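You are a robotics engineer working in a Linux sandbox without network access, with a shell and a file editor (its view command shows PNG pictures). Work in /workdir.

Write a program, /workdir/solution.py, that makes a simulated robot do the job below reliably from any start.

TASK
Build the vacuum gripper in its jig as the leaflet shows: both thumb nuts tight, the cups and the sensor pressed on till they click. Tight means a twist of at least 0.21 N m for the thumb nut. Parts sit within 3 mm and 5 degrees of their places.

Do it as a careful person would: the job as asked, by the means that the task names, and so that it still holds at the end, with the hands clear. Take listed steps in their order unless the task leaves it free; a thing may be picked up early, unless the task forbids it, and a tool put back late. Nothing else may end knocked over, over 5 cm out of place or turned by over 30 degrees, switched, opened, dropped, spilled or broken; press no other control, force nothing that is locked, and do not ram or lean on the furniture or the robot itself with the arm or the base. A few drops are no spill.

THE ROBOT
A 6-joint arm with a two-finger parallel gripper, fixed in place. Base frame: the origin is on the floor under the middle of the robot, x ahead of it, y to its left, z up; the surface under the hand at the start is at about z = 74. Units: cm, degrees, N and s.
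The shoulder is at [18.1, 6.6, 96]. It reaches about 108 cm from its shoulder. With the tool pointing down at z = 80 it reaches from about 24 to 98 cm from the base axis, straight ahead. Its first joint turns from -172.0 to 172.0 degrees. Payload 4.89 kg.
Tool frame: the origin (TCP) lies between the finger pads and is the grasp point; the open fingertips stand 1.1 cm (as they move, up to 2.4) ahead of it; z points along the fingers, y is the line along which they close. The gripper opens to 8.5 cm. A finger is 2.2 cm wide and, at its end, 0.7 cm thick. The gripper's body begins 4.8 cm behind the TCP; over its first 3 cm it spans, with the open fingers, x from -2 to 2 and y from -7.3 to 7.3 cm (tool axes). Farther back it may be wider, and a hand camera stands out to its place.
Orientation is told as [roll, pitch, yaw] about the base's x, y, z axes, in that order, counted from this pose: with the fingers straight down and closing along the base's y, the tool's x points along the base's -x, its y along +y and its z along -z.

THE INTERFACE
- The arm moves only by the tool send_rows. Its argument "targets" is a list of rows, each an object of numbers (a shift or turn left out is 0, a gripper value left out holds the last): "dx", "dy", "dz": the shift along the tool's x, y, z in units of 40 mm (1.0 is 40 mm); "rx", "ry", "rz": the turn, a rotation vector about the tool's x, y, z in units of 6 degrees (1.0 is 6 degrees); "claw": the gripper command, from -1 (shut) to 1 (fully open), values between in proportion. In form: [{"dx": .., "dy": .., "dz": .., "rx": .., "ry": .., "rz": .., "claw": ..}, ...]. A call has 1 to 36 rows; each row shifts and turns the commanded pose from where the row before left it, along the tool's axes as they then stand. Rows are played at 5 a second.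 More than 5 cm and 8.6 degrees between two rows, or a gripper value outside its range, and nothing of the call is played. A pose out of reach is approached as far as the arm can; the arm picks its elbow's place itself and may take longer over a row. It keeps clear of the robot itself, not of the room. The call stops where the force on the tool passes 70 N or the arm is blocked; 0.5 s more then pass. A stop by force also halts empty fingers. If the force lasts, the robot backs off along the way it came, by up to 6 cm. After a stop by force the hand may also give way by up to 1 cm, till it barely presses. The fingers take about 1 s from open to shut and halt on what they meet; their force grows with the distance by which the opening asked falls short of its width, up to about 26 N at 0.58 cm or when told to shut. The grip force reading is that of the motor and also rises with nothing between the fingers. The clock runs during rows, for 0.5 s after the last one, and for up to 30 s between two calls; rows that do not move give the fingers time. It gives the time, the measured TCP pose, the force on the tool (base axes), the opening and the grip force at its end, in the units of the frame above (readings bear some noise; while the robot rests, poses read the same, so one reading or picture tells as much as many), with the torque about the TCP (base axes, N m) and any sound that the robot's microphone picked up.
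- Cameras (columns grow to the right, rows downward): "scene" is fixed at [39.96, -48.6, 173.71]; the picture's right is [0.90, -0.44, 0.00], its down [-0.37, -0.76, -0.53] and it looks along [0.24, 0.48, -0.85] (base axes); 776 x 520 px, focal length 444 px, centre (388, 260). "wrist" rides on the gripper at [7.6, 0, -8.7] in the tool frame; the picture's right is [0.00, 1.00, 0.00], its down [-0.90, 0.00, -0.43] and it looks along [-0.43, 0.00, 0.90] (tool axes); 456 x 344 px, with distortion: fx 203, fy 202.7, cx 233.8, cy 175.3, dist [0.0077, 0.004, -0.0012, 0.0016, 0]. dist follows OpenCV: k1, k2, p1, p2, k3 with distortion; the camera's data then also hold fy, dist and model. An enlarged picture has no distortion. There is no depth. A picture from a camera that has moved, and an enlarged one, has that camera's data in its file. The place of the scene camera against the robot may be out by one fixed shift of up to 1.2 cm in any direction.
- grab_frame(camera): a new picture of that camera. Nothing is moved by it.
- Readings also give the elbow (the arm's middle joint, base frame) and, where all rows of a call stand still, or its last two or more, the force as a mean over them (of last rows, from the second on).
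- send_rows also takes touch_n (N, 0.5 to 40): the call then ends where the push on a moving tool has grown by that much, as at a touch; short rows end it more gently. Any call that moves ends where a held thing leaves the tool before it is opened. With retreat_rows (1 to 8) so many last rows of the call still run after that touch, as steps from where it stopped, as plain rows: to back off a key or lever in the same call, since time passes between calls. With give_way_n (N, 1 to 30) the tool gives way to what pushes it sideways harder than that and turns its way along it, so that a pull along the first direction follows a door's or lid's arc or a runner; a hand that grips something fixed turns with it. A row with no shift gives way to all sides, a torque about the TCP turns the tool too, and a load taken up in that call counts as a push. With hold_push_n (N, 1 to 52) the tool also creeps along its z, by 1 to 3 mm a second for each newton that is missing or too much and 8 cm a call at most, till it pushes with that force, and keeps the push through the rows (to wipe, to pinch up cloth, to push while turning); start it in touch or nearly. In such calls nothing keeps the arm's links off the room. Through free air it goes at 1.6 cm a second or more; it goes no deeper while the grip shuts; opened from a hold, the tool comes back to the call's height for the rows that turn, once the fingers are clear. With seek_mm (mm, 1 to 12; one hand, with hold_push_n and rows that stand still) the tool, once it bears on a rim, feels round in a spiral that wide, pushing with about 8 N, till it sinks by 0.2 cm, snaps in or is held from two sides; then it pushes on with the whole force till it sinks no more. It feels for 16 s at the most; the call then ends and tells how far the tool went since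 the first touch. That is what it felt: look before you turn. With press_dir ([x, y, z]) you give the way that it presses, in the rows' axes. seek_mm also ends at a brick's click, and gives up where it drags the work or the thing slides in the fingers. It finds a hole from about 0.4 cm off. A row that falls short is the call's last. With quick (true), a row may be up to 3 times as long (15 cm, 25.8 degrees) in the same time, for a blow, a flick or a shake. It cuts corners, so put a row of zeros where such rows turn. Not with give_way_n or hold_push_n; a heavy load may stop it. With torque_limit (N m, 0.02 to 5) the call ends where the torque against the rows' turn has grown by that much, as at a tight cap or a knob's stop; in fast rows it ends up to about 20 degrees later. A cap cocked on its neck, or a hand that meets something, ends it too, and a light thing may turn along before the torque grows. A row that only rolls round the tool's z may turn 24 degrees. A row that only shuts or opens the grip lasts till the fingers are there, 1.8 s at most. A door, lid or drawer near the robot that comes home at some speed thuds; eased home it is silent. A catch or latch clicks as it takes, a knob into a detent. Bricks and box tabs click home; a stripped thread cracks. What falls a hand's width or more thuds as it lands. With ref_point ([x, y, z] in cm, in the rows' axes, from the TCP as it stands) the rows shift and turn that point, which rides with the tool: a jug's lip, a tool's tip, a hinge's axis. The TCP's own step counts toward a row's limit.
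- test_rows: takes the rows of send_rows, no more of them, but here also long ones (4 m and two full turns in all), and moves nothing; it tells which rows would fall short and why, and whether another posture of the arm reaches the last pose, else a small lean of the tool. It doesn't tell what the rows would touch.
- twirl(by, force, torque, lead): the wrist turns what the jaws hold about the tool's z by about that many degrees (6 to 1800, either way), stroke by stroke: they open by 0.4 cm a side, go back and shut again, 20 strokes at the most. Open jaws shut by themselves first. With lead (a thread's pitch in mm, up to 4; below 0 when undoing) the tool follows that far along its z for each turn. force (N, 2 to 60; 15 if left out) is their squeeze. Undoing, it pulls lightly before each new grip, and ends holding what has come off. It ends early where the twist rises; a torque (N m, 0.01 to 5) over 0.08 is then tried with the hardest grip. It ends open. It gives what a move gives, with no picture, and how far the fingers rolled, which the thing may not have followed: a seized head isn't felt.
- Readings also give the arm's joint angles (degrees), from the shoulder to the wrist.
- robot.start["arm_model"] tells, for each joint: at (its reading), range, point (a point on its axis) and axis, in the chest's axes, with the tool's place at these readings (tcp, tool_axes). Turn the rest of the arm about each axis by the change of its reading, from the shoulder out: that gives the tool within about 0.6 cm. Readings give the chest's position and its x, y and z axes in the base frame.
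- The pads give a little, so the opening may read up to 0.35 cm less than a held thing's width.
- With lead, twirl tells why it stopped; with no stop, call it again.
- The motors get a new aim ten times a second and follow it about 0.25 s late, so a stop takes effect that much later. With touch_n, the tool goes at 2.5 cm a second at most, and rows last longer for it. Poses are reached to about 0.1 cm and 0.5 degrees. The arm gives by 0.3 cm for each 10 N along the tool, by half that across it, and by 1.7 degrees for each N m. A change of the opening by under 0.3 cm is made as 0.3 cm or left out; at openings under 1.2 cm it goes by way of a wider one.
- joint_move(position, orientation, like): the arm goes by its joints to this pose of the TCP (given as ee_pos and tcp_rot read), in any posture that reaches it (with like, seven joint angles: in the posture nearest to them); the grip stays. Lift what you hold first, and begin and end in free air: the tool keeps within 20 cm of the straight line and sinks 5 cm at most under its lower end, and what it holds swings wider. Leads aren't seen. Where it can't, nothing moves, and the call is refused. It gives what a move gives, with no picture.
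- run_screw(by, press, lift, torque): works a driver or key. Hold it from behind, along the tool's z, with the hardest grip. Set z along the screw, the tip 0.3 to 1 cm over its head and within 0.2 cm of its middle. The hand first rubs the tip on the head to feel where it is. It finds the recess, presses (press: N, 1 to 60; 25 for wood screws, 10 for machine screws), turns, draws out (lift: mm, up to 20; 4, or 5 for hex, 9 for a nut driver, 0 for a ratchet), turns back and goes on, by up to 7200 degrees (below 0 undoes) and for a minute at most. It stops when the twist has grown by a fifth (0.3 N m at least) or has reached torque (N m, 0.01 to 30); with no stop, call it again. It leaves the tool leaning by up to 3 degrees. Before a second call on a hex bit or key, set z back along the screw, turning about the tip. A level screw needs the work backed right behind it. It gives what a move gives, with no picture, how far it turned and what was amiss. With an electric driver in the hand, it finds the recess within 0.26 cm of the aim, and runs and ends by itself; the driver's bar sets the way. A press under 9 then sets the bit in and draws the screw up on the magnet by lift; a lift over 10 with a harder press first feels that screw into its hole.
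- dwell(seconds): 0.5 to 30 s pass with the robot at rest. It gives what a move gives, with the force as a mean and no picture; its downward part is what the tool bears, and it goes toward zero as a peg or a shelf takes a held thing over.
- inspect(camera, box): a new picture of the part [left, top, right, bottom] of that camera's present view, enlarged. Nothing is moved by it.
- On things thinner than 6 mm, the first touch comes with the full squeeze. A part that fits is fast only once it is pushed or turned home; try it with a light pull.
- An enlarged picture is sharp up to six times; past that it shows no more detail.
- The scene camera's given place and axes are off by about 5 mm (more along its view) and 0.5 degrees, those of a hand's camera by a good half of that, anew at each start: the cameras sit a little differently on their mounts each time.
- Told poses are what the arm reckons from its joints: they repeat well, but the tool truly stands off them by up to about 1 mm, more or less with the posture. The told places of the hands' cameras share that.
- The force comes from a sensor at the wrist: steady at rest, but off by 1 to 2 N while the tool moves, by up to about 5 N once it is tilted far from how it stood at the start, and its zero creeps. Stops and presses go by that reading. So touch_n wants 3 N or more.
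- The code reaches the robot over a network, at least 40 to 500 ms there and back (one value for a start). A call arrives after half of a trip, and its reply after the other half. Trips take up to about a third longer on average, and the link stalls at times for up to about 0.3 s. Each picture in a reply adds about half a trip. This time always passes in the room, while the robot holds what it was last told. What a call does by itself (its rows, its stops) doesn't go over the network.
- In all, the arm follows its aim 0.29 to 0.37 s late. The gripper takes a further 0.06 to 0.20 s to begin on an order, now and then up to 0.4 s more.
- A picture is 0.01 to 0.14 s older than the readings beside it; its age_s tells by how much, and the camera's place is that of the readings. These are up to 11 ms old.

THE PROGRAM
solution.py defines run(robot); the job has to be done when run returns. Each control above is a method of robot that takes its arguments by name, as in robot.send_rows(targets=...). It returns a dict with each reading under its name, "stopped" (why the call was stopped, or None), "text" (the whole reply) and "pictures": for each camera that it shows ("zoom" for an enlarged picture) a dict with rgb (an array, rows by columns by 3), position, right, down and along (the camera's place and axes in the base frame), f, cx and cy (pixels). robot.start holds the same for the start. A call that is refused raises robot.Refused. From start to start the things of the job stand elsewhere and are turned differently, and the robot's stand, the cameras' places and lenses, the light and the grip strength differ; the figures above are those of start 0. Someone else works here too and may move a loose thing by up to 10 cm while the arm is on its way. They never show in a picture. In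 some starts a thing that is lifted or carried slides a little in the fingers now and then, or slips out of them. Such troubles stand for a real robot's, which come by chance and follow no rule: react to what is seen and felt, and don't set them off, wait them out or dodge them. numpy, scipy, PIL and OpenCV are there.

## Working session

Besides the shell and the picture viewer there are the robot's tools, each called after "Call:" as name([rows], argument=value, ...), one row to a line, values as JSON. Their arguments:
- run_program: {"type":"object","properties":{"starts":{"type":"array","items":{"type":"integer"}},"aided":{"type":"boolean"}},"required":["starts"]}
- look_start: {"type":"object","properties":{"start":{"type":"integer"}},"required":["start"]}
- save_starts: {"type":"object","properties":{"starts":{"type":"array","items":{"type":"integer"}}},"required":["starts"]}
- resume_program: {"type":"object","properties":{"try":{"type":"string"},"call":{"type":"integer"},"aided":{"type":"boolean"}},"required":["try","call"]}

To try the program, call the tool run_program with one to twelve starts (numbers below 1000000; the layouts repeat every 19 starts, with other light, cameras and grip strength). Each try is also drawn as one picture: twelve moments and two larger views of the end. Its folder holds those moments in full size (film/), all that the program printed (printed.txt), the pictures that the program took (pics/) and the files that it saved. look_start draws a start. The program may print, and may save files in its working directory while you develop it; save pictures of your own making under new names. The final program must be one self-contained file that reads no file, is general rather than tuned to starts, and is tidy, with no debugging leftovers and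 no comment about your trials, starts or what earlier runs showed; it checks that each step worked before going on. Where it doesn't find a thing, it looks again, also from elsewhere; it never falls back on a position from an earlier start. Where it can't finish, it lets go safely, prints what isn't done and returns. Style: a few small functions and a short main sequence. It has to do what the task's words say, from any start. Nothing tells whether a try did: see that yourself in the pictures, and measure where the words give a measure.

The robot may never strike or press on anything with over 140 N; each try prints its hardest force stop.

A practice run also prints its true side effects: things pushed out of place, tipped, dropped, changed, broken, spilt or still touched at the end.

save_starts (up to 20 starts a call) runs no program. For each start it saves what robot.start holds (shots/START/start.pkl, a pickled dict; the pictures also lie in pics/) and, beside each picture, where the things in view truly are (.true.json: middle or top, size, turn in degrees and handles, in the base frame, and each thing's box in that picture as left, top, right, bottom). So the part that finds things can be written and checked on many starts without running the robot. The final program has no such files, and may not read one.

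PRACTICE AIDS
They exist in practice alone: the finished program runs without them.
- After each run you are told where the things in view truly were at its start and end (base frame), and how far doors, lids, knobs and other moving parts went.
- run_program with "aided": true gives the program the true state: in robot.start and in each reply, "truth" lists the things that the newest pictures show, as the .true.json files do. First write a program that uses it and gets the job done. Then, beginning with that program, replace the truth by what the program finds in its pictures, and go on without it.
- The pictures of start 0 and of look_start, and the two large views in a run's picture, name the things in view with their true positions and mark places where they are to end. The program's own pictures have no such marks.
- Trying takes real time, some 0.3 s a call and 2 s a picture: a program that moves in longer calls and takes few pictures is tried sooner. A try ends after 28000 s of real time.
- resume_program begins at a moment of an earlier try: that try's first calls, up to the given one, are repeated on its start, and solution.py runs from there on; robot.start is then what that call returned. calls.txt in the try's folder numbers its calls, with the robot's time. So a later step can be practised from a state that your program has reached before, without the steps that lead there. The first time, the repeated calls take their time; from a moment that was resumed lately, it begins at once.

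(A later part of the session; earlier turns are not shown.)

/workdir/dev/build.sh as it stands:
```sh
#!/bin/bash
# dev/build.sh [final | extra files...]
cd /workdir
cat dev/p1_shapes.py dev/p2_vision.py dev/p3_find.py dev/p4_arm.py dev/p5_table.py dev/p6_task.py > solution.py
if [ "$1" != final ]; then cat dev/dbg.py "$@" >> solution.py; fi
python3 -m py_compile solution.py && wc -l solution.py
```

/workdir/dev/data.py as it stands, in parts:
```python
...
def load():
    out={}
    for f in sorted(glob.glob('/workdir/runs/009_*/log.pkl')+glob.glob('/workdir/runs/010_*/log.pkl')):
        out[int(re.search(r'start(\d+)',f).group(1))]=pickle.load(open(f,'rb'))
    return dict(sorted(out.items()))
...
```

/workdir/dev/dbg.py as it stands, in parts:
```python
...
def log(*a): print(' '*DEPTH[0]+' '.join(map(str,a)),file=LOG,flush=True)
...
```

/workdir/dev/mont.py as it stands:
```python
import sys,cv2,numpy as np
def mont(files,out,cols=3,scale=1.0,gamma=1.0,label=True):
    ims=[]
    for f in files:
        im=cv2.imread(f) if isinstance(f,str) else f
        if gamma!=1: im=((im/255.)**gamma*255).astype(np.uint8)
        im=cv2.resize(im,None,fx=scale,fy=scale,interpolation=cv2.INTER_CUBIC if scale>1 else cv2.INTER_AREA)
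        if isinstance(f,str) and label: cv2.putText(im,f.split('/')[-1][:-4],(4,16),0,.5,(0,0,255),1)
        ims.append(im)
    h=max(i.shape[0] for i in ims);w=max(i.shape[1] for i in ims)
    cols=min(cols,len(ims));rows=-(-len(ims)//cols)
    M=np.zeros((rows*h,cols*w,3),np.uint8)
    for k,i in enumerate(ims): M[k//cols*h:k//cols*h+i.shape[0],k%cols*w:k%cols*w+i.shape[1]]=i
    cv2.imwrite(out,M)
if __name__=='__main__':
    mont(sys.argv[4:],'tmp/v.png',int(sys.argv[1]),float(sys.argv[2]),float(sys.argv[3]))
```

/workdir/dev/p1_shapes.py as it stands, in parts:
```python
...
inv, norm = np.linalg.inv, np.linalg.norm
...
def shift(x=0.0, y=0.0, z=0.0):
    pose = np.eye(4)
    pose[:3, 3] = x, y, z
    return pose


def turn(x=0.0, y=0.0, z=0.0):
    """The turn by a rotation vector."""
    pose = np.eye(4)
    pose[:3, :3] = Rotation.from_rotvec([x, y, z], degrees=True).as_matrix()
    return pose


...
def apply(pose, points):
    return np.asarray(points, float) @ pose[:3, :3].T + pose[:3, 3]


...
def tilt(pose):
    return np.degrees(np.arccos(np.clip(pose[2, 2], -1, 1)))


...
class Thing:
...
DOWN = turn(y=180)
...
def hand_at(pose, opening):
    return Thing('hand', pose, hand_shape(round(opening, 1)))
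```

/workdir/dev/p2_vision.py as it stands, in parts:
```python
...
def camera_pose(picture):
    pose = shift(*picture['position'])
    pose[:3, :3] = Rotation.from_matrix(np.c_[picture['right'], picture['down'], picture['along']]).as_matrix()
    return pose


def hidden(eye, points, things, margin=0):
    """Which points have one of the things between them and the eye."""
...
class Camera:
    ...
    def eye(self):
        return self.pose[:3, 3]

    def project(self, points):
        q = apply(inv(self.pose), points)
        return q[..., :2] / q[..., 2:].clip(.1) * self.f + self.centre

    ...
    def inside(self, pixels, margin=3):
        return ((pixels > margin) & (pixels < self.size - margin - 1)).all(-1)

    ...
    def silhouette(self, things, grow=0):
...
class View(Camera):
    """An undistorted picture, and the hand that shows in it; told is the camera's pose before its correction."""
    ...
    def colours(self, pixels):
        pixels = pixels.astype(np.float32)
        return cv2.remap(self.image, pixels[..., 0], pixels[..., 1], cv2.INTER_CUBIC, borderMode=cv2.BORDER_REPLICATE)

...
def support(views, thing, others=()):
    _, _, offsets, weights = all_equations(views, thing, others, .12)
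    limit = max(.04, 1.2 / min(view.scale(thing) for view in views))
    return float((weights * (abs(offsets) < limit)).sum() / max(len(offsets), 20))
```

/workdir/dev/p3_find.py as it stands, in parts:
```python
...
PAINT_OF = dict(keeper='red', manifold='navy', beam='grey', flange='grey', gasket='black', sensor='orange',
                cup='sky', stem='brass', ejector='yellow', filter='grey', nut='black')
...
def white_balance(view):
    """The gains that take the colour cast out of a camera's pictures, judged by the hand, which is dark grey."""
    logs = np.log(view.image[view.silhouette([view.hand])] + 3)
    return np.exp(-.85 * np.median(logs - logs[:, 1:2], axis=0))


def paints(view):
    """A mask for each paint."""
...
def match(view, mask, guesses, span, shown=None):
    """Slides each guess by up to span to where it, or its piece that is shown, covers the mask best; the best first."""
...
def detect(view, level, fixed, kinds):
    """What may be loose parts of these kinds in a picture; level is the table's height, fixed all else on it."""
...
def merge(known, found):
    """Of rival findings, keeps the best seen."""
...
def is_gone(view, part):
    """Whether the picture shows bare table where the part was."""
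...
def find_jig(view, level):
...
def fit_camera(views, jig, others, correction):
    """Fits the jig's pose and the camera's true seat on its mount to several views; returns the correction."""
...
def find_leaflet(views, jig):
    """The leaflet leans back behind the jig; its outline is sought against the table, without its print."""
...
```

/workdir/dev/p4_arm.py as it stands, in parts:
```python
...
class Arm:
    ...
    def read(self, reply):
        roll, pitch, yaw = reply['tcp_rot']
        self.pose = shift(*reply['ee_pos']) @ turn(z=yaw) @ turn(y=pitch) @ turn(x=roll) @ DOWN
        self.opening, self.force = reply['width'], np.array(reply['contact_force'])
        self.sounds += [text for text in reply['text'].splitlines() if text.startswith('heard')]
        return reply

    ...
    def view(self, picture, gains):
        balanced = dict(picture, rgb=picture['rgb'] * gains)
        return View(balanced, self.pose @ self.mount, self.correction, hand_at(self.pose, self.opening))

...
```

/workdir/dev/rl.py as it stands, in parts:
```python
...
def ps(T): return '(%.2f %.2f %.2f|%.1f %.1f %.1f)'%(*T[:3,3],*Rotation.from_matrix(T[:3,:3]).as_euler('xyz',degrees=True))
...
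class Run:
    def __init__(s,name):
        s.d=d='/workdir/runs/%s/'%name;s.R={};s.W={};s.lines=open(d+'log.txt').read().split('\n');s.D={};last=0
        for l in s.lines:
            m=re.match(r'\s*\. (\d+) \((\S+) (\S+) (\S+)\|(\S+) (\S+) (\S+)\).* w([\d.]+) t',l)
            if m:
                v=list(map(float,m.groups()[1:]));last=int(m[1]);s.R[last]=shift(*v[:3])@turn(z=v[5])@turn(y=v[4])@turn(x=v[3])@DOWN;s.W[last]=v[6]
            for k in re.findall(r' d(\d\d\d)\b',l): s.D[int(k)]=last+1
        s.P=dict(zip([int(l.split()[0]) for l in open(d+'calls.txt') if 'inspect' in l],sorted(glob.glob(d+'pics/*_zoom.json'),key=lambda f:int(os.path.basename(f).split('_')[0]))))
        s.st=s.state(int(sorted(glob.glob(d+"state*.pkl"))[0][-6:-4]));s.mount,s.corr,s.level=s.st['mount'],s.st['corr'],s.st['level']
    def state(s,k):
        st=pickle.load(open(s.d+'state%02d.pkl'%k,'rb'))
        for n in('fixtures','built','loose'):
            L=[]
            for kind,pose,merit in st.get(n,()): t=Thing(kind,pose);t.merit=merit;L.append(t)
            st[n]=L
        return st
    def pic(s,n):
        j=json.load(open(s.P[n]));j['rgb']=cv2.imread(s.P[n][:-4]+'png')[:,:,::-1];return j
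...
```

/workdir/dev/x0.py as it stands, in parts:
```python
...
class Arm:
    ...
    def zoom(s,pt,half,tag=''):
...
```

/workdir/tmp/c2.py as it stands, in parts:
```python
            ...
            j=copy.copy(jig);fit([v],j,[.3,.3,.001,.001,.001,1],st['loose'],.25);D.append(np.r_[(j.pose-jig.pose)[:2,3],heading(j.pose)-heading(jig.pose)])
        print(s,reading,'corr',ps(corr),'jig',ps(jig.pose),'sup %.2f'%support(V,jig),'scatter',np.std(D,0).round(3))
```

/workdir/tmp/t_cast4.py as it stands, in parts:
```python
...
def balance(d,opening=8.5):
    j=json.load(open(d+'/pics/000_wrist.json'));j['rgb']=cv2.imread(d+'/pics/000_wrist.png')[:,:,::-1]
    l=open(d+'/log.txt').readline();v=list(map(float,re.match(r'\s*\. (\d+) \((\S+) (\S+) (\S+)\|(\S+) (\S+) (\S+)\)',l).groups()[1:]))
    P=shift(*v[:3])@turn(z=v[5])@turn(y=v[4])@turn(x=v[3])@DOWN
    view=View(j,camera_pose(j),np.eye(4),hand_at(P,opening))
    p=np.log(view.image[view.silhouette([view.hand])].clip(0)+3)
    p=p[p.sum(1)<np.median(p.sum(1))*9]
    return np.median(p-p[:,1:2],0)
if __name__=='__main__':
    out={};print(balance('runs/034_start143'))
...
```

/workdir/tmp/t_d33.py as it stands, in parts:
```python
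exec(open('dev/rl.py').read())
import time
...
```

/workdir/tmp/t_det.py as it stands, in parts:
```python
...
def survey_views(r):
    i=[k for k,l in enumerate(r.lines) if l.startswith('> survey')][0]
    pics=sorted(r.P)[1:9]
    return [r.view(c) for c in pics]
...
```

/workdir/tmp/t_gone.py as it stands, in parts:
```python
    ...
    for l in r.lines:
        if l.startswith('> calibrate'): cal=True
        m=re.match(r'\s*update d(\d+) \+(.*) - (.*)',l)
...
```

```bash
cd /workdir && cat > tmp/t_stress.py <<'E'
exec(open('dev/rl.py').read())
import time
rng=np.random.default_rng(0)
def pert(im,gain=(1,1,1),blur=0,noise=0):
    im=im.astype(np.float32)*np.float32(gain)
    if blur: im=cv2.GaussianBlur(im,(0,0),blur)
    return (im+rng.normal(0,noise,im.shape)).clip(0,255).round().astype(np.uint8)
CASES=dict(plain={},cool=dict(gain=(.74,1,1.2)),warm=dict(gain=(1.25,1,.78)),green=dict(gain=(.82,1,.82)),pink=dict(gain=(1.15,.92,1.15)),dark=dict(gain=(.6,.6,.6),noise=2),bright=dict(gain=(1.5,1.5,1.5)),soft=dict(blur=.9,noise=3))
def mk(r,n,P,gains,corr):
    k=max(k for k in r.R if k<n);j=r.pic(n);j['rgb']=pert(j['rgb'],**P)*gains
    return View(j,r.R[k]@r.mount,corr,hand_at(r.R[k],r.W[k]))
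def gains_of(r,P):
    j=json.load(open(r.d+'pics/000_wrist.json'));j['rgb']=pert(cv2.imread(r.d+'pics/000_wrist.png')[:,:,::-1],**P)
    return white_balance(View(j,camera_pose(j),np.eye(4),hand_at(r.R[0],8.5)))
def test(name,case):
    t0=time.time();r=Run(name);P=CASES[case];g=gains_of(r,P);ks=sorted(r.P);true=r.st['fixtures'][0]
    for n in ks[:3]:
        jig=find_jig(mk(r,n,P,g,np.eye(4)),74)
        if jig: break
    if not jig: return print(name,case,'NO JIG')
    off=ks.index(n);first=[l for l in r.lines if '> survey' in l]
    i=next(i for i,l in enumerate(r.lines) if '> calibrate' in l);c=max(int(m[1]) for l in r.lines[:i] if (m:=re.match(r'\s*\. (\d+) ',l)))
    cal=[k for k in ks if k>c+1][:6];sur=[k for k in ks if k<=c+1][-8:]
    views=[mk(r,k,P,g,np.eye(4)) for k in cal];corr=fit_camera(views,jig,r.st['loose'],np.eye(4));s=support(views,jig,r.st['loose'])
    fixed=[jig,Thing('racks',jig.pose),Thing('rests',jig.pose),r.st['fixtures'][-1]];loose=[]
    for k in sur:
        v=mk(r,k,P,g,corr);loose=merge([p for p in loose if not is_gone(v,p)],detect(v,jig.pose[2,3],fixed,set(PAINT_OF)))
    ref=[p for p in r.st['loose']]
    miss=['%s%.2f'%(p.kind,p.merit) for p in ref if not any(q.kind==p.kind and norm(q.middle-p.middle)<1.2 for q in loose)]
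    extra=['%s%.2f'%(p.kind,p.merit) for p in loose if not any(q.kind==p.kind and norm(q.middle-p.middle)<1.2 for q in ref)]
    print(name,case.ljust(6),'g',g,'view',off,'sup %.2f'%s,'djig',(jig.pose-true.pose)[:3,3],'dcorr',(corr-r.corr)[:3,3],'n',len(loose),len(ref),'miss',miss,'extra',extra,'%.0fs'%(time.time()-t0),flush=True)
if __name__=='__main__':
    for name in sys.argv[2:]:
        for case in (CASES if sys.argv[1]=='all' else sys.argv[1].split(',')): test(name,case)
E
cat > tmp/t_143.py <<'E'
exec(open('tmp/t_stress.py').read().split("if __name__=='__main__':\n    for name")[0])
d='runs/034_start143/';R={}
for l in open(d+'log.txt'):
    m=re.match(r'\s*\. (\d+) \((\S+) (\S+) (\S+)\|(\S+) (\S+) (\S+)\)',l);v=list(map(float,m.groups()[1:]));R[int(m[1])]=shift(*v[:3])@turn(z=v[5])@turn(y=v[4])@turn(x=v[3])@DOWN
j=json.load(open(d+'pics/000_wrist.json'));j['rgb']=cv2.imread(d+'pics/000_wrist.png')[:,:,::-1]
g=white_balance(View(j,camera_pose(j),np.eye(4),hand_at(R[0],8.5)));print(g)
for f,k in zip(sorted(glob.glob(d+'pics/*zoom.json')),(2,4,6,8,10)):
    j=json.load(open(f));j['rgb']=cv2.imread(f[:-4]+'png')[:,:,::-1]*g
    v=View(j,camera_pose(j),np.eye(4),hand_at(R[k],8.5));jig=find_jig(v,74);print(f,jig and ps(jig.pose))
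    if jig and k in(2,8): print([(p.kind,round(p.merit,2)) for p in detect(v,74,[jig,Thing('racks',jig.pose),Thing('rests',jig.pose),find_leaflet([v],jig)],set(PAINT_OF))])
E
python3 tmp/t_143.py; (python3 tmp/t_stress.py all 034_start136 034_start140 > tmp/s1.txt 2>&1 &  python3 tmp/t_stress.py all 034_start142 025_start78 > tmp/s2.txt 2>&1; wait); cat tmp/s1.txt tmp/s2.txt
```

```text
[1.21 1.   0.91]
runs/034_start143/pics/003_zoom.json (76.58 2.18 73.99|0.0 0.0 89.7)
[('keeper', np.float64(1.85)), ('manifold', np.float64(1.81)), ('beam', np.float64(1.87)), ('flange', np.float64(1.78)), ('gasket', np.float64(1.87)), ('sensor', np.float64(1.47)), ('cup', np.float64(1.76)), ('cup', np.float64(1.86)), ('cup', np.float64(1.94)), ('cup', np.float64(1.76)), ('stem', np.float64(1.77)), ('stem', np.float64(1.43)), ('stem', np.float64(1.53)), ('stem', np.float64(1.62)), ('stem', np.float64(1.6)), ('stem', np.float64(1.52)), ('ejector', np.float64(1.72)), ('ejector', np.float64(1.71)), ('ejector', np.float64(1.5)), ('ejector', np.float64(1.56)), ('filter', np.float64(1.77)), ('nut', np.float64(1.68))]
runs/034_start143/pics/006_zoom.json (76.66 2.02 74.00|0.0 0.0 89.6)
runs/034_start143/pics/009_zoom.json (76.43 2.29 74.00|-0.0 -0.0 89.8)
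runs/034_start143/pics/011_zoom.json (76.66 2.26 74.00|0.0 0.0 89.6)
[('keeper', np.float64(1.84)), ('beam', np.float64(1.71)), ('gasket', np.float64(1.8)), ('cup', np.float64(1.74)), ('stem', np.float64(1.8)), ('stem', np.float64(1.52)), ('stem', np.float64(1.72)), ('stem', np.float64(1.54)), ('stem', np.float64(1.64)), ('stem', np.float64(1.48)), ('ejector', np.float64(1.67)), ('ejector', np.float64(1.76)), ('ejector', np.float64(1.71)), ('ejector', np.float64(1.38)), ('ejector', np.float64(1.41)), ('filter', np.float64(1.27)), ('nut', np.float64(1.8))]
runs/034_start143/pics/014_zoom.json (76.57 2.08 74.00|0.0 0.0 89.7)
034_start136 plain  g [1.03 1.   1.01] view 0 sup 0.95 djig [ 0. -0.  0.] dcorr [-0.  0. -0.] n 19 19 miss [] extra [] 18s
034_start136 cool   g [1.3  1.   0.87] view 0 sup 0.95 djig [-0.  0.  0.] dcorr [ 0.  0. -0.] n 19 19 miss [] extra [] 16s
034_start136 warm   g [0.86 1.   1.22] view 0 sup 0.95 djig [-0. -0.  0.] dcorr [ 0. -0.  0.] n 19 19 miss [] extra [] 19s
034_start136 green  g [1.2  1.   1.18] view 0 sup 0.95 djig [ 0. -0.  0.] dcorr [-0. -0. -0.] n 19 19 miss [] extra [] 16s
034_start136 pink   g [0.86 1.   0.85] view 0 sup 0.95 djig [-0. -0.  0.] dcorr [ 0.01  0.   -0.  ] n 19 19 miss [] extra [] 20s
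034_start136 dark   g [1.03 1.   1.02] view 0 sup 0.93 djig [-0.  0. -0.] dcorr [0. 0. 0.] n 19 19 miss [] extra [] 16s
034_start136 bright g [1.03 1.   1.01] view 0 sup 0.95 djig [ 0.   -0.   -0.01] dcorr [-0.02 -0.01  0.01] n 20 19 miss [] extra ['filter1.22'] 20s
034_start136 soft   g [1.03 1.   1.02] view 0 sup 0.92 djig [-0.   -0.   -0.01] dcorr [ 0.  0. -0.] n 19 19 miss [] extra [] 17s
034_start140 plain  g [0.9  1.   1.09] view 0 sup 0.96 djig [-0.  0.  0.] dcorr [-0.  0. -0.] n 19 19 miss [] extra [] 20s
034_start140 cool   g [1.15 1.   0.94] view 0 sup 0.97 djig [-0.  0.  0.] dcorr [-0.  0. -0.] n 19 19 miss [] extra [] 17s
034_start140 warm   g [0.76 1.   1.32] view 0 sup 0.97 djig [-0. -0.  0.] dcorr [-0.  0. -0.] n 18 19 miss ['sensor1.58'] extra [] 22s
034_start140 green  g [1.06 1.   1.27] view 0 sup 0.96 djig [-0.  0.  0.] dcorr [-0.  0. -0.] n 19 19 miss [] extra [] 19s
034_start140 pink   g [0.75 1.   0.91] view 0 sup 0.97 djig [-0.  0.  0.] dcorr [-0.  0. -0.] n 19 19 miss [] extra [] 21s
034_start140 dark   g [0.9  1.   1.09] view 0 sup 0.95 djig [-0.  0.  0.] dcorr [-0.  0. -0.] n 19 19 miss [] extra [] 19s
034_start140 bright g [0.92 1.   1.08] view 0 sup 0.97 djig [-0. -0. -0.] dcorr [-0.   -0.01  0.01] n 20 19 miss ['sensor1.58'] extra ['stem1.46', 'filter1.15'] 22s
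034_start140 soft   g [0.9  1.   1.09] view 0 sup 0.93 djig [-0.    0.   -0.01] dcorr [0. 0. 0.] n 19 19 miss [] extra [] 18s
034_start142 plain  g [0.97 1.   1.05] view 0 sup 0.95 djig [-0.  0.  0.] dcorr [ 0.  0. -0.] n 19 19 miss [] extra [] 22s
034_start142 cool   g [1.24 1.   0.91] view 0 sup 0.95 djig [-0.  0.  0.] dcorr [ 0.  0. -0.] n 19 19 miss [] extra [] 22s
034_start142 warm   g [0.82 1.   1.27] view 0 sup 0.95 djig [0. 0. 0.] dcorr [0. 0. 0.] n 19 19 miss [] extra [] 23s
034_start142 green  g [1.14 1.   1.22] view 0 sup 0.95 djig [-0.  0.  0.] dcorr [ 0.  0. -0.] n 19 19 miss [] extra [] 25s
034_start142 pink   g [0.82 1.   0.88] view 0 sup 0.95 djig [-0.  0.  0.] dcorr [ 0. -0. -0.] n 19 19 miss [] extra [] 25s
034_start142 dark   g [0.98 1.   1.05] view 0 sup 0.94 djig [-0. -0. -0.] dcorr [ 0. -0.  0.] n 19 19 miss [] extra [] 22s
034_start142 bright g [0.98 1.   1.05] view 0 sup 0.95 djig [ 0.   -0.   -0.01] dcorr [0.01 0.   0.02] n 19 19 miss [] extra [] 22s
034_start142 soft   g [0.98 1.   1.05] view 0 sup 0.93 djig [-0.   -0.   -0.01] dcorr [ 0.   -0.01  0.01] n 19 19 miss [] extra [] 22s
025_start78 plain  g [1.08 1.   0.98] view 0 sup 0.95 djig [ 0. -0. -0.] dcorr [-0. -0.  0.] n 19 19 miss [] extra [] 23s
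025_start78 cool   g [1.36 1.   0.85] view 0 sup 0.95 djig [ 0. -0.  0.] dcorr [-0.  0. -0.] n 19 19 miss [] extra [] 15s
025_start78 warm   g [0.91 1.   1.2 ] view 0 sup 0.95 djig [ 0. -0. -0.] dcorr [-0. -0.  0.] n 20 19 miss [] extra ['filter1.23'] 23s
025_start78 green  g [1.26 1.   1.15] view 0 sup 0.95 djig [ 0. -0. -0.] dcorr [-0. -0.  0.] n 19 19 miss [] extra [] 16s
025_start78 pink   g [0.91 1.   0.82] view 0 sup 0.95 djig [ 0. -0. -0.] dcorr [-0. -0.  0.] n 20 19 miss [] extra ['filter1.16'] 22s
025_start78 dark   g [1.07 1.   0.98] view 0 sup 0.94 djig [0. 0. 0.] dcorr [0. 0. 0.] n 19 19 miss [] extra [] 18s
025_start78 bright g [1.08 1.   0.99] view 0 sup 0.95 djig [ 0.   -0.   -0.01] dcorr [-0.   -0.    0.01] n 19 19 miss [] extra [] 20s
025_start78 soft   g [1.07 1.   0.98] view 0 sup 0.92 djig [-0.   -0.   -0.01] dcorr [ 0. -0. -0.] n 19 19 miss [] extra [] 20s
```

```bash
cd /workdir; cat > tmp/t_cast6.py <<'E'
exec(open('tmp/t_stress.py').read().split("if __name__=='__main__':\n    for name")[0])
rows=[]
for d in sorted(glob.glob('runs/0*_start*')):
    if not os.path.exists(d+'/state00.pkl') or int(d[5:8]) not in (14,20,21,25,28,29,34): continue
    r=Run(d[5:]);ks=sorted(r.P);g=gains_of(r,{});S=[p for p in r.st['loose'] if p.kind=='sensor']
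    if not S: print(d,'no sensor');continue
    s=max(S,key=lambda p:p.merit);top=apply(s.pose,[0,0,3.05]);out=[]
    for k in ks[1:9]:
        v=r.view(k);u=v.project(top)
        if v.inside(u,8) and not hidden(v.eye,top[None],[v.hand])[0]: out.append(v.colours(u[None,None])[0,0])
    if out:
        c=max(out,key=lambda c:c[1]);b=np.log(c*g+3);rows.append((b[0]-b[1],b[2]-b[1],c,g,d[5:],s.merit))
for r in sorted(rows,key=lambda r:r[0])[:14]+sorted(rows,key=lambda r:-r[2][0])[:6]: print('%.2f %.2f'%r[:2],*r[2:5],'%.2f'%r[5])
E
python3 tmp/t_cast6.py
```

```text
0.20 -0.32 [82.39 68.03 48.11] [1.01 1.   1.01] 021_start77 1.59
0.24 -0.37 [135.39 103.82  67.59] [0.98 1.   1.05] 034_start134 1.61
0.50 -0.48 [251.88 152.41  90.83] [1.01 1.   1.02] 029_start110 1.74
0.50 -0.55 [212.47 130.13  74.13] [1.02 1.   1.  ] 021_start73 1.74
0.51 -0.53 [254.92 136.39  72.73] [0.9  1.   1.09] 034_start140 1.58
0.52 -0.53 [228.98 134.96  76.9 ] [1.   1.   1.02] 028_start102 1.58
0.52 -0.49 [216.8  126.51  75.71] [0.99 1.   1.  ] 021_start72 1.64
0.53 -0.76 [222.36 131.47  58.15] [1.02 1.   1.03] 034_start139 1.61
0.55 -0.53 [231.27 131.74  75.3 ] [1.   1.   1.01] 029_start121 1.57
0.56 -0.62 [185.5  107.95  53.63] [1.03 1.   1.05] 025_start83 1.57
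0.56 -0.82 [246.98 139.15  56.22] [0.99 1.   1.06] 021_start85 1.85
0.56 -0.82 [254.74 141.39  55.48] [0.98 1.   1.09] 021_start75 1.64
0.56 -0.53 [190.43 113.15  66.17] [1.05 1.   0.99] 020_start64 1.55
0.57 -0.73 [244.57 144.11  70.4 ] [1.05 1.   0.97] 028_start97 1.56
0.51 -0.53 [254.92 136.39  72.73] [0.9  1.   1.09] 034_start140 1.58
0.56 -0.82 [254.74 141.39  55.48] [0.98 1.   1.09] 021_start75 1.64
0.60 -0.95 [254.65 134.89  48.73] [0.97 1.   1.03] 025_start87 1.73
0.50 -0.48 [251.88 152.41  90.83] [1.01 1.   1.02] 029_start110 1.74
0.62 -0.93 [248.15 142.87  56.69] [1.08 1.   0.97] 020_start65 1.53
0.56 -0.82 [246.98 139.15  56.22] [0.99 1.   1.06] 021_start85 1.85
```

Call:
save_starts(starts=[1000,1001,1002,1003,1004,1005,1006,1007,1008,1009,1010,1011,1012,1013,1014,1015,1016,1017,1018,1019])

```text
shots/1000: start.pkl, pics/000_scene.true.json, pics/000_wrist.true.json
shots/1001: start.pkl, pics/000_scene.true.json, pics/000_wrist.true.json
shots/1002: start.pkl, pics/000_scene.true.json, pics/000_wrist.true.json
shots/1003: start.pkl, pics/000_scene.true.json, pics/000_wrist.true.json
shots/1004: start.pkl, pics/000_scene.true.json, pics/000_wrist.true.json
shots/1005: start.pkl, pics/000_scene.true.json, pics/000_wrist.true.json
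shots/1006: start.pkl, pics/000_scene.true.json, pics/000_wrist.true.json
shots/1007: start.pkl, pics/000_scene.true.json, pics/000_wrist.true.json
shots/1008: start.pkl, pics/000_scene.true.json, pics/000_wrist.true.json
shots/1009: start.pkl, pics/000_scene.true.json, pics/000_wrist.true.json
shots/1010: start.pkl, pics/000_scene.true.json, pics/000_wrist.true.json
shots/1011: start.pkl, pics/000_scene.true.json, pics/000_wrist.true.json
shots/1012: start.pkl, pics/000_scene.true.json, pics/000_wrist.true.json
shots/1013: start.pkl, pics/000_scene.true.json, pics/000_wrist.true.json
shots/1014: start.pkl, pics/000_scene.true.json, pics/000_wrist.true.json
shots/1015: start.pkl, pics/000_scene.true.json, pics/000_wrist.true.json
shots/1016: start.pkl, pics/000_scene.true.json, pics/000_wrist.true.json
shots/1017: start.pkl, pics/000_scene.true.json, pics/000_wrist.true.json
shots/1018: start.pkl, pics/000_scene.true.json, pics/000_wrist.true.json
shots/1019: start.pkl, pics/000_scene.true.json, pics/000_wrist.true.json
```

```bash
ls /workdir/shots/1000 /workdir/shots/1000/pics
```

```text
/workdir/shots/1000:
pics
start.pkl

/workdir/shots/1000/pics:
000_scene.json
000_scene.png
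000_scene.true.json
000_wrist.json
000_wrist.png
000_wrist.true.json
```

```bash
cd /workdir && cat > tmp/t_cam.py <<'E'
exec(open('dev/rl.py').read())
class R: pass
def stat(j,P):
    v=View(j,camera_pose(j),np.eye(4),hand_at(P,8.5));g=white_balance(v);sil=v.silhouette([v.hand])
    v=View(dict(j,rgb=j['rgb']*g),camera_pose(j),np.eye(4),v.hand);m=paints(v);t=cv2.erode(m['table'].astype(np.uint8),np.ones((7,7)))>0
    G=j['rgb'][...,1].astype(np.float32);noise=1.48*np.median(abs(G-cv2.GaussianBlur(G,(0,0),2))[t])
    a=norm(np.dstack(np.gradient(cv2.GaussianBlur(G,(0,0),.5))),axis=2);b=norm(np.dstack(np.gradient(cv2.GaussianBlur(G,(0,0),2))),axis=2);e=(b>6)&(a>=cv2.dilate(a,np.ones((1,3))))
    logs=np.log(v.image+3);mount=inv(P)@camera_pose(j)
    return [g[0],g[2],np.median(G[t]),noise,np.median(a[e]/b[e]),np.median((logs[...,0]-logs[...,1])[t]),np.median((logs[...,2]-logs[...,1])[t]),(m['black']|m['grey'])[sil].mean(),j['f'],*j['rgb'].shape[:2],*mount[:3,3],tilt(mount)]
A={}
for d in glob.glob('shots/*'):
    s=pickle.load(open(d+'/start.pkl','rb'));r,p,y=s['tcp_rot'];A[int(d[6:])]=stat(s['pictures']['wrist'],shift(*s['ee_pos'])@turn(z=y)@turn(y=p)@turn(x=r)@DOWN)
for d in glob.glob('runs/0*_start*'):
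    if int(d[5:8]) not in (14,20,21,25,28,29) and int(d[5:8])<34 or not os.path.exists(d+'/log.txt'): continue
    j=json.load(open(d+'/pics/000_wrist.json'));j['rgb']=cv2.imread(d+'/pics/000_wrist.png')[:,:,::-1]
    v=list(map(float,re.match(r'\s*\. (\d+) \((\S+) (\S+) (\S+)\|(\S+) (\S+) (\S+)\)',open(d+'/log.txt').readline()).groups()[1:]))
    A[int(d.split('start')[1])]=stat(j,shift(*v[:3])@turn(z=v[5])@turn(y=v[4])@turn(x=v[3])@DOWN)
K=np.array(list(A));M=np.array(list(A.values()));print(len(K))
for i,n in enumerate('gr gb G noise sharp tr tb handshare f h w mx my mz tilt'.split()):
    o=np.argsort(M[:,i]);print(n.ljust(9),'%.2f+-%.2f'%(M[:,i].mean(),M[:,i].std()),' '.join('%d:%.2f'%(K[k],M[k,i]) for k in o[:4]),'..',' '.join('%d:%.2f'%(K[k],M[k,i]) for k in o[-4:]))
E
python3 tmp/t_cam.py
```

```text
107
gr        1.01+-0.04 140:0.90 18:0.94 96:0.95 55:0.96 .. 108:1.08 38:1.09 9:1.11 143:1.21
gb        1.01+-0.04 67:0.90 100:0.91 143:0.91 108:0.94 .. 141:1.08 12:1.08 75:1.09 140:1.09
G         120.74+-16.73 77:87.00 1013:88.00 7:90.00 1008:91.00 .. 1019:150.00 97:157.00 94:158.00 1015:195.00
noise     1.47+-0.53 108:0.82 7:0.83 105:0.83 114:0.84 .. 1006:2.52 16:2.53 93:2.54 14:2.55
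sharp     2.16+-0.22 107:1.73 68:1.77 87:1.82 95:1.82 .. 15:2.55 38:2.57 1008:2.58 142:2.59
tr        -1.06+-0.04 100:-1.17 73:-1.16 1017:-1.16 98:-1.15 .. 141:-1.00 17:-0.99 45:-0.99 1015:-0.97
tb        -0.17+-0.01 12:-0.18 75:-0.18 96:-0.18 5:-0.18 .. 112:-0.15 72:-0.15 1002:-0.15 1010:-0.15
handshare 0.86+-0.05 105:0.72 63:0.72 1013:0.74 107:0.76 .. 2:0.96 78:0.97 1009:0.97 111:0.98
f         203.00+-0.00 3:203.00 1009:203.00 1019:203.00 8:203.00 .. 144:203.00 112:203.00 61:203.00 108:203.00
h         344.00+-0.00 3:344.00 1009:344.00 1019:344.00 8:344.00 .. 144:344.00 112:344.00 61:344.00 108:344.00
w         456.00+-0.00 3:456.00 1009:456.00 1019:456.00 8:456.00 .. 144:456.00 112:456.00 61:456.00 108:456.00
mx        7.63+-0.04 65:7.49 74:7.58 1011:7.58 1015:7.58 .. 94:7.69 1018:7.69 110:7.69 84:7.70
my        -0.00+-0.03 1018:-0.07 136:-0.07 121:-0.06 45:-0.06 .. 13:0.05 6:0.05 9:0.05 60:0.06
mz        -8.64+-0.03 72:-8.68 63:-8.67 108:-8.67 103:-8.67 .. 1005:-8.60 3:-8.60 91:-8.58 65:-8.40
tilt      25.49+-0.06 1006:25.37 83:25.37 102:25.38 77:25.38 .. 14:25.59 142:25.62 95:25.62 10:25.63
```

```bash
cd /workdir && python3 dev/mont.py 2 1.3 1 shots/1015/pics/000_wrist.png shots/1013/pics/000_wrist.png
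```

```text
(no output)
```

View /workdir/tmp/v.png

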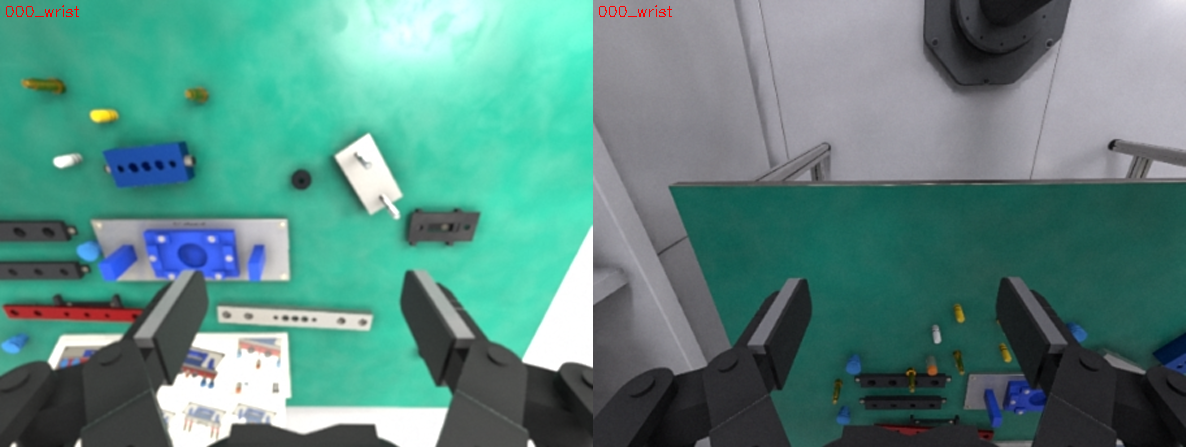

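Call:
save_starts(starts=[1020,1021,1022,1023,1024,1025,1026,1027,1028,1029,1030,1031,1032,1033,1034,1035,1036,1037,1038,1039])

```text
shots/1020: start.pkl, pics/000_scene.true.json, pics/000_wrist.true.json
shots/1021: start.pkl, pics/000_scene.true.json, pics/000_wrist.true.json
shots/1022: start.pkl, pics/000_scene.true.json, pics/000_wrist.true.json
shots/1023: start.pkl, pics/000_scene.true.json, pics/000_wrist.true.json
shots/1024: start.pkl, pics/000_scene.true.json, pics/000_wrist.true.json
shots/1025: start.pkl, pics/000_scene.true.json, pics/000_wrist.true.json
shots/1026: start.pkl, pics/000_scene.true.json, pics/000_wrist.true.json
shots/1027: start.pkl, pics/000_scene.true.json, pics/000_wrist.true.json
shots/1028: start.pkl, pics/000_scene.true.json, pics/000_wrist.true.json
shots/1029: start.pkl, pics/000_scene.true.json, pics/000_wrist.true.json
shots/1030: start.pkl, pics/000_scene.true.json, pics/000_wrist.true.json
shots/1031: start.pkl, pics/000_scene.true.json, pics/000_wrist.true.json
shots/1032: start.pkl, pics/000_scene.true.json, pics/000_wrist.true.json
shots/1033: start.pkl, pics/000_scene.true.json, pics/000_wrist.true.json
shots/1034: start.pkl, pics/000_scene.true.json, pics/000_wrist.true.json
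shots/1035: start.pkl, pics/000_scene.true.json, pics/000_wrist.true.json
shots/1036: start.pkl, pics/000_scene.true.json, pics/000_wrist.true.json
shots/1037: start.pkl, pics/000_scene.true.json, pics/000_wrist.true.json
shots/1038: start.pkl, pics/000_scene.true.json, pics/000_wrist.true.json
shots/1039: start.pkl, pics/000_scene.true.json, pics/000_wrist.true.json
```

Call:
save_starts(starts=[1040,1041,1042,1043,1044,1045,1046,1047,1048,1049,1050,1051,1052,1053,1054,1055,1056,1057,1058,1059])

```text
shots/1040: start.pkl, pics/000_scene.true.json, pics/000_wrist.true.json
shots/1041: start.pkl, pics/000_scene.true.json, pics/000_wrist.true.json
shots/1042: start.pkl, pics/000_scene.true.json, pics/000_wrist.true.json
shots/1043: start.pkl, pics/000_scene.true.json, pics/000_wrist.true.json
shots/1044: start.pkl, pics/000_scene.true.json, pics/000_wrist.true.json
shots/1045: start.pkl, pics/000_scene.true.json, pics/000_wrist.true.json
shots/1046: start.pkl, pics/000_scene.true.json, pics/000_wrist.true.json
shots/1047: start.pkl, pics/000_scene.true.json, pics/000_wrist.true.json
shots/1048: start.pkl, pics/000_scene.true.json, pics/000_wrist.true.json
shots/1049: start.pkl, pics/000_scene.true.json, pics/000_wrist.true.json
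shots/1050: start.pkl, pics/000_scene.true.json, pics/000_wrist.true.json
shots/1051: start.pkl, pics/000_scene.true.json, pics/000_wrist.true.json
shots/1052: start.pkl, pics/000_scene.true.json, pics/000_wrist.true.json
shots/1053: start.pkl, pics/000_scene.true.json, pics/000_wrist.true.json
shots/1054: start.pkl, pics/000_scene.true.json, pics/000_wrist.true.json
shots/1055: start.pkl, pics/000_scene.true.json, pics/000_wrist.true.json
shots/1056: start.pkl, pics/000_scene.true.json, pics/000_wrist.true.json
shots/1057: start.pkl, pics/000_scene.true.json, pics/000_wrist.true.json
shots/1058: start.pkl, pics/000_scene.true.json, pics/000_wrist.true.json
shots/1059: start.pkl, pics/000_scene.true.json, pics/000_wrist.true.json
```

Call:
save_starts(starts=[1060,1061,1062,1063,1064,1065,1066,1067,1068,1069,1070,1071,1072,1073,1074,1075,1076,1077,1078,1079])

```text
shots/1060: start.pkl, pics/000_scene.true.json, pics/000_wrist.true.json
shots/1061: start.pkl, pics/000_scene.true.json, pics/000_wrist.true.json
shots/1062: start.pkl, pics/000_scene.true.json, pics/000_wrist.true.json
shots/1063: start.pkl, pics/000_scene.true.json, pics/000_wrist.true.json
shots/1064: start.pkl, pics/000_scene.true.json, pics/000_wrist.true.json
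shots/1065: start.pkl, pics/000_scene.true.json, pics/000_wrist.true.json
shots/1066: start.pkl, pics/000_scene.true.json, pics/000_wrist.true.json
shots/1067: start.pkl, pics/000_scene.true.json, pics/000_wrist.true.json
shots/1068: start.pkl, pics/000_scene.true.json, pics/000_wrist.true.json
shots/1069: start.pkl, pics/000_scene.true.json, pics/000_wrist.true.json
shots/1070: start.pkl, pics/000_scene.true.json, pics/000_wrist.true.json
shots/1071: start.pkl, pics/000_scene.true.json, pics/000_wrist.true.json
shots/1072: start.pkl, pics/000_scene.true.json, pics/000_wrist.true.json
shots/1073: start.pkl, pics/000_scene.true.json, pics/000_wrist.true.json
shots/1074: start.pkl, pics/000_scene.true.json, pics/000_wrist.true.json
shots/1075: start.pkl, pics/000_scene.true.json, pics/000_wrist.true.json
shots/1076: start.pkl, pics/000_scene.true.json, pics/000_wrist.true.json
shots/1077: start.pkl, pics/000_scene.true.json, pics/000_wrist.true.json
shots/1078: start.pkl, pics/000_scene.true.json, pics/000_wrist.true.json
shots/1079: start.pkl, pics/000_scene.true.json, pics/000_wrist.true.json
```

```bash
cd /workdir && python3 tmp/t_cam.py
```

```text
167
gr        1.01+-0.04 140:0.90 1045:0.93 18:0.94 96:0.95 .. 108:1.08 38:1.09 9:1.11 143:1.21
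gb        1.02+-0.03 67:0.90 100:0.91 143:0.91 108:0.94 .. 141:1.08 12:1.08 75:1.09 140:1.09
G         120.93+-16.10 77:87.00 1013:88.00 7:90.00 1008:91.00 .. 1054:158.00 94:158.00 1029:170.00 1015:195.00
noise     1.51+-0.54 1065:0.78 108:0.82 7:0.83 105:0.83 .. 1006:2.52 16:2.53 93:2.54 14:2.55
sharp     2.17+-0.21 107:1.73 68:1.77 1022:1.78 1030:1.79 .. 15:2.55 38:2.57 1008:2.58 142:2.59
tr        -1.06+-0.04 100:-1.17 73:-1.16 1017:-1.16 98:-1.15 .. 17:-0.99 1047:-0.99 45:-0.99 1015:-0.97
tb        -0.17+-0.01 12:-0.18 75:-0.18 96:-0.18 1063:-0.18 .. 72:-0.15 1002:-0.15 1010:-0.15 1054:-0.15
handshare 0.87+-0.05 1079:0.71 105:0.72 63:0.72 1013:0.74 .. 1028:0.97 1062:0.97 1009:0.97 111:0.98
f         203.00+-0.00 3:203.00 1039:203.00 1009:203.00 1073:203.00 .. 144:203.00 112:203.00 61:203.00 108:203.00
h         344.00+-0.00 3:344.00 1039:344.00 1009:344.00 1073:344.00 .. 144:344.00 112:344.00 61:344.00 108:344.00
w         456.00+-0.00 3:456.00 1039:456.00 1009:456.00 1073:456.00 .. 144:456.00 112:456.00 61:456.00 108:456.00
mx        7.63+-0.03 65:7.49 1067:7.54 1044:7.55 1049:7.57 .. 1018:7.69 1061:7.69 110:7.69 84:7.70
my        -0.00+-0.03 1027:-0.07 1018:-0.07 136:-0.07 1068:-0.06 .. 1039:0.05 9:0.05 60:0.06 1069:0.06
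mz        -8.64+-0.03 72:-8.68 1049:-8.68 63:-8.67 108:-8.67 .. 1062:-8.59 91:-8.58 1067:-8.57 65:-8.40
tilt      25.49+-0.05 1006:25.37 1032:25.37 83:25.37 1027:25.38 .. 14:25.59 142:25.62 95:25.62 10:25.63
```

```bash
cd /workdir && dev/build.sh
```

```text
1714 solution.py
```

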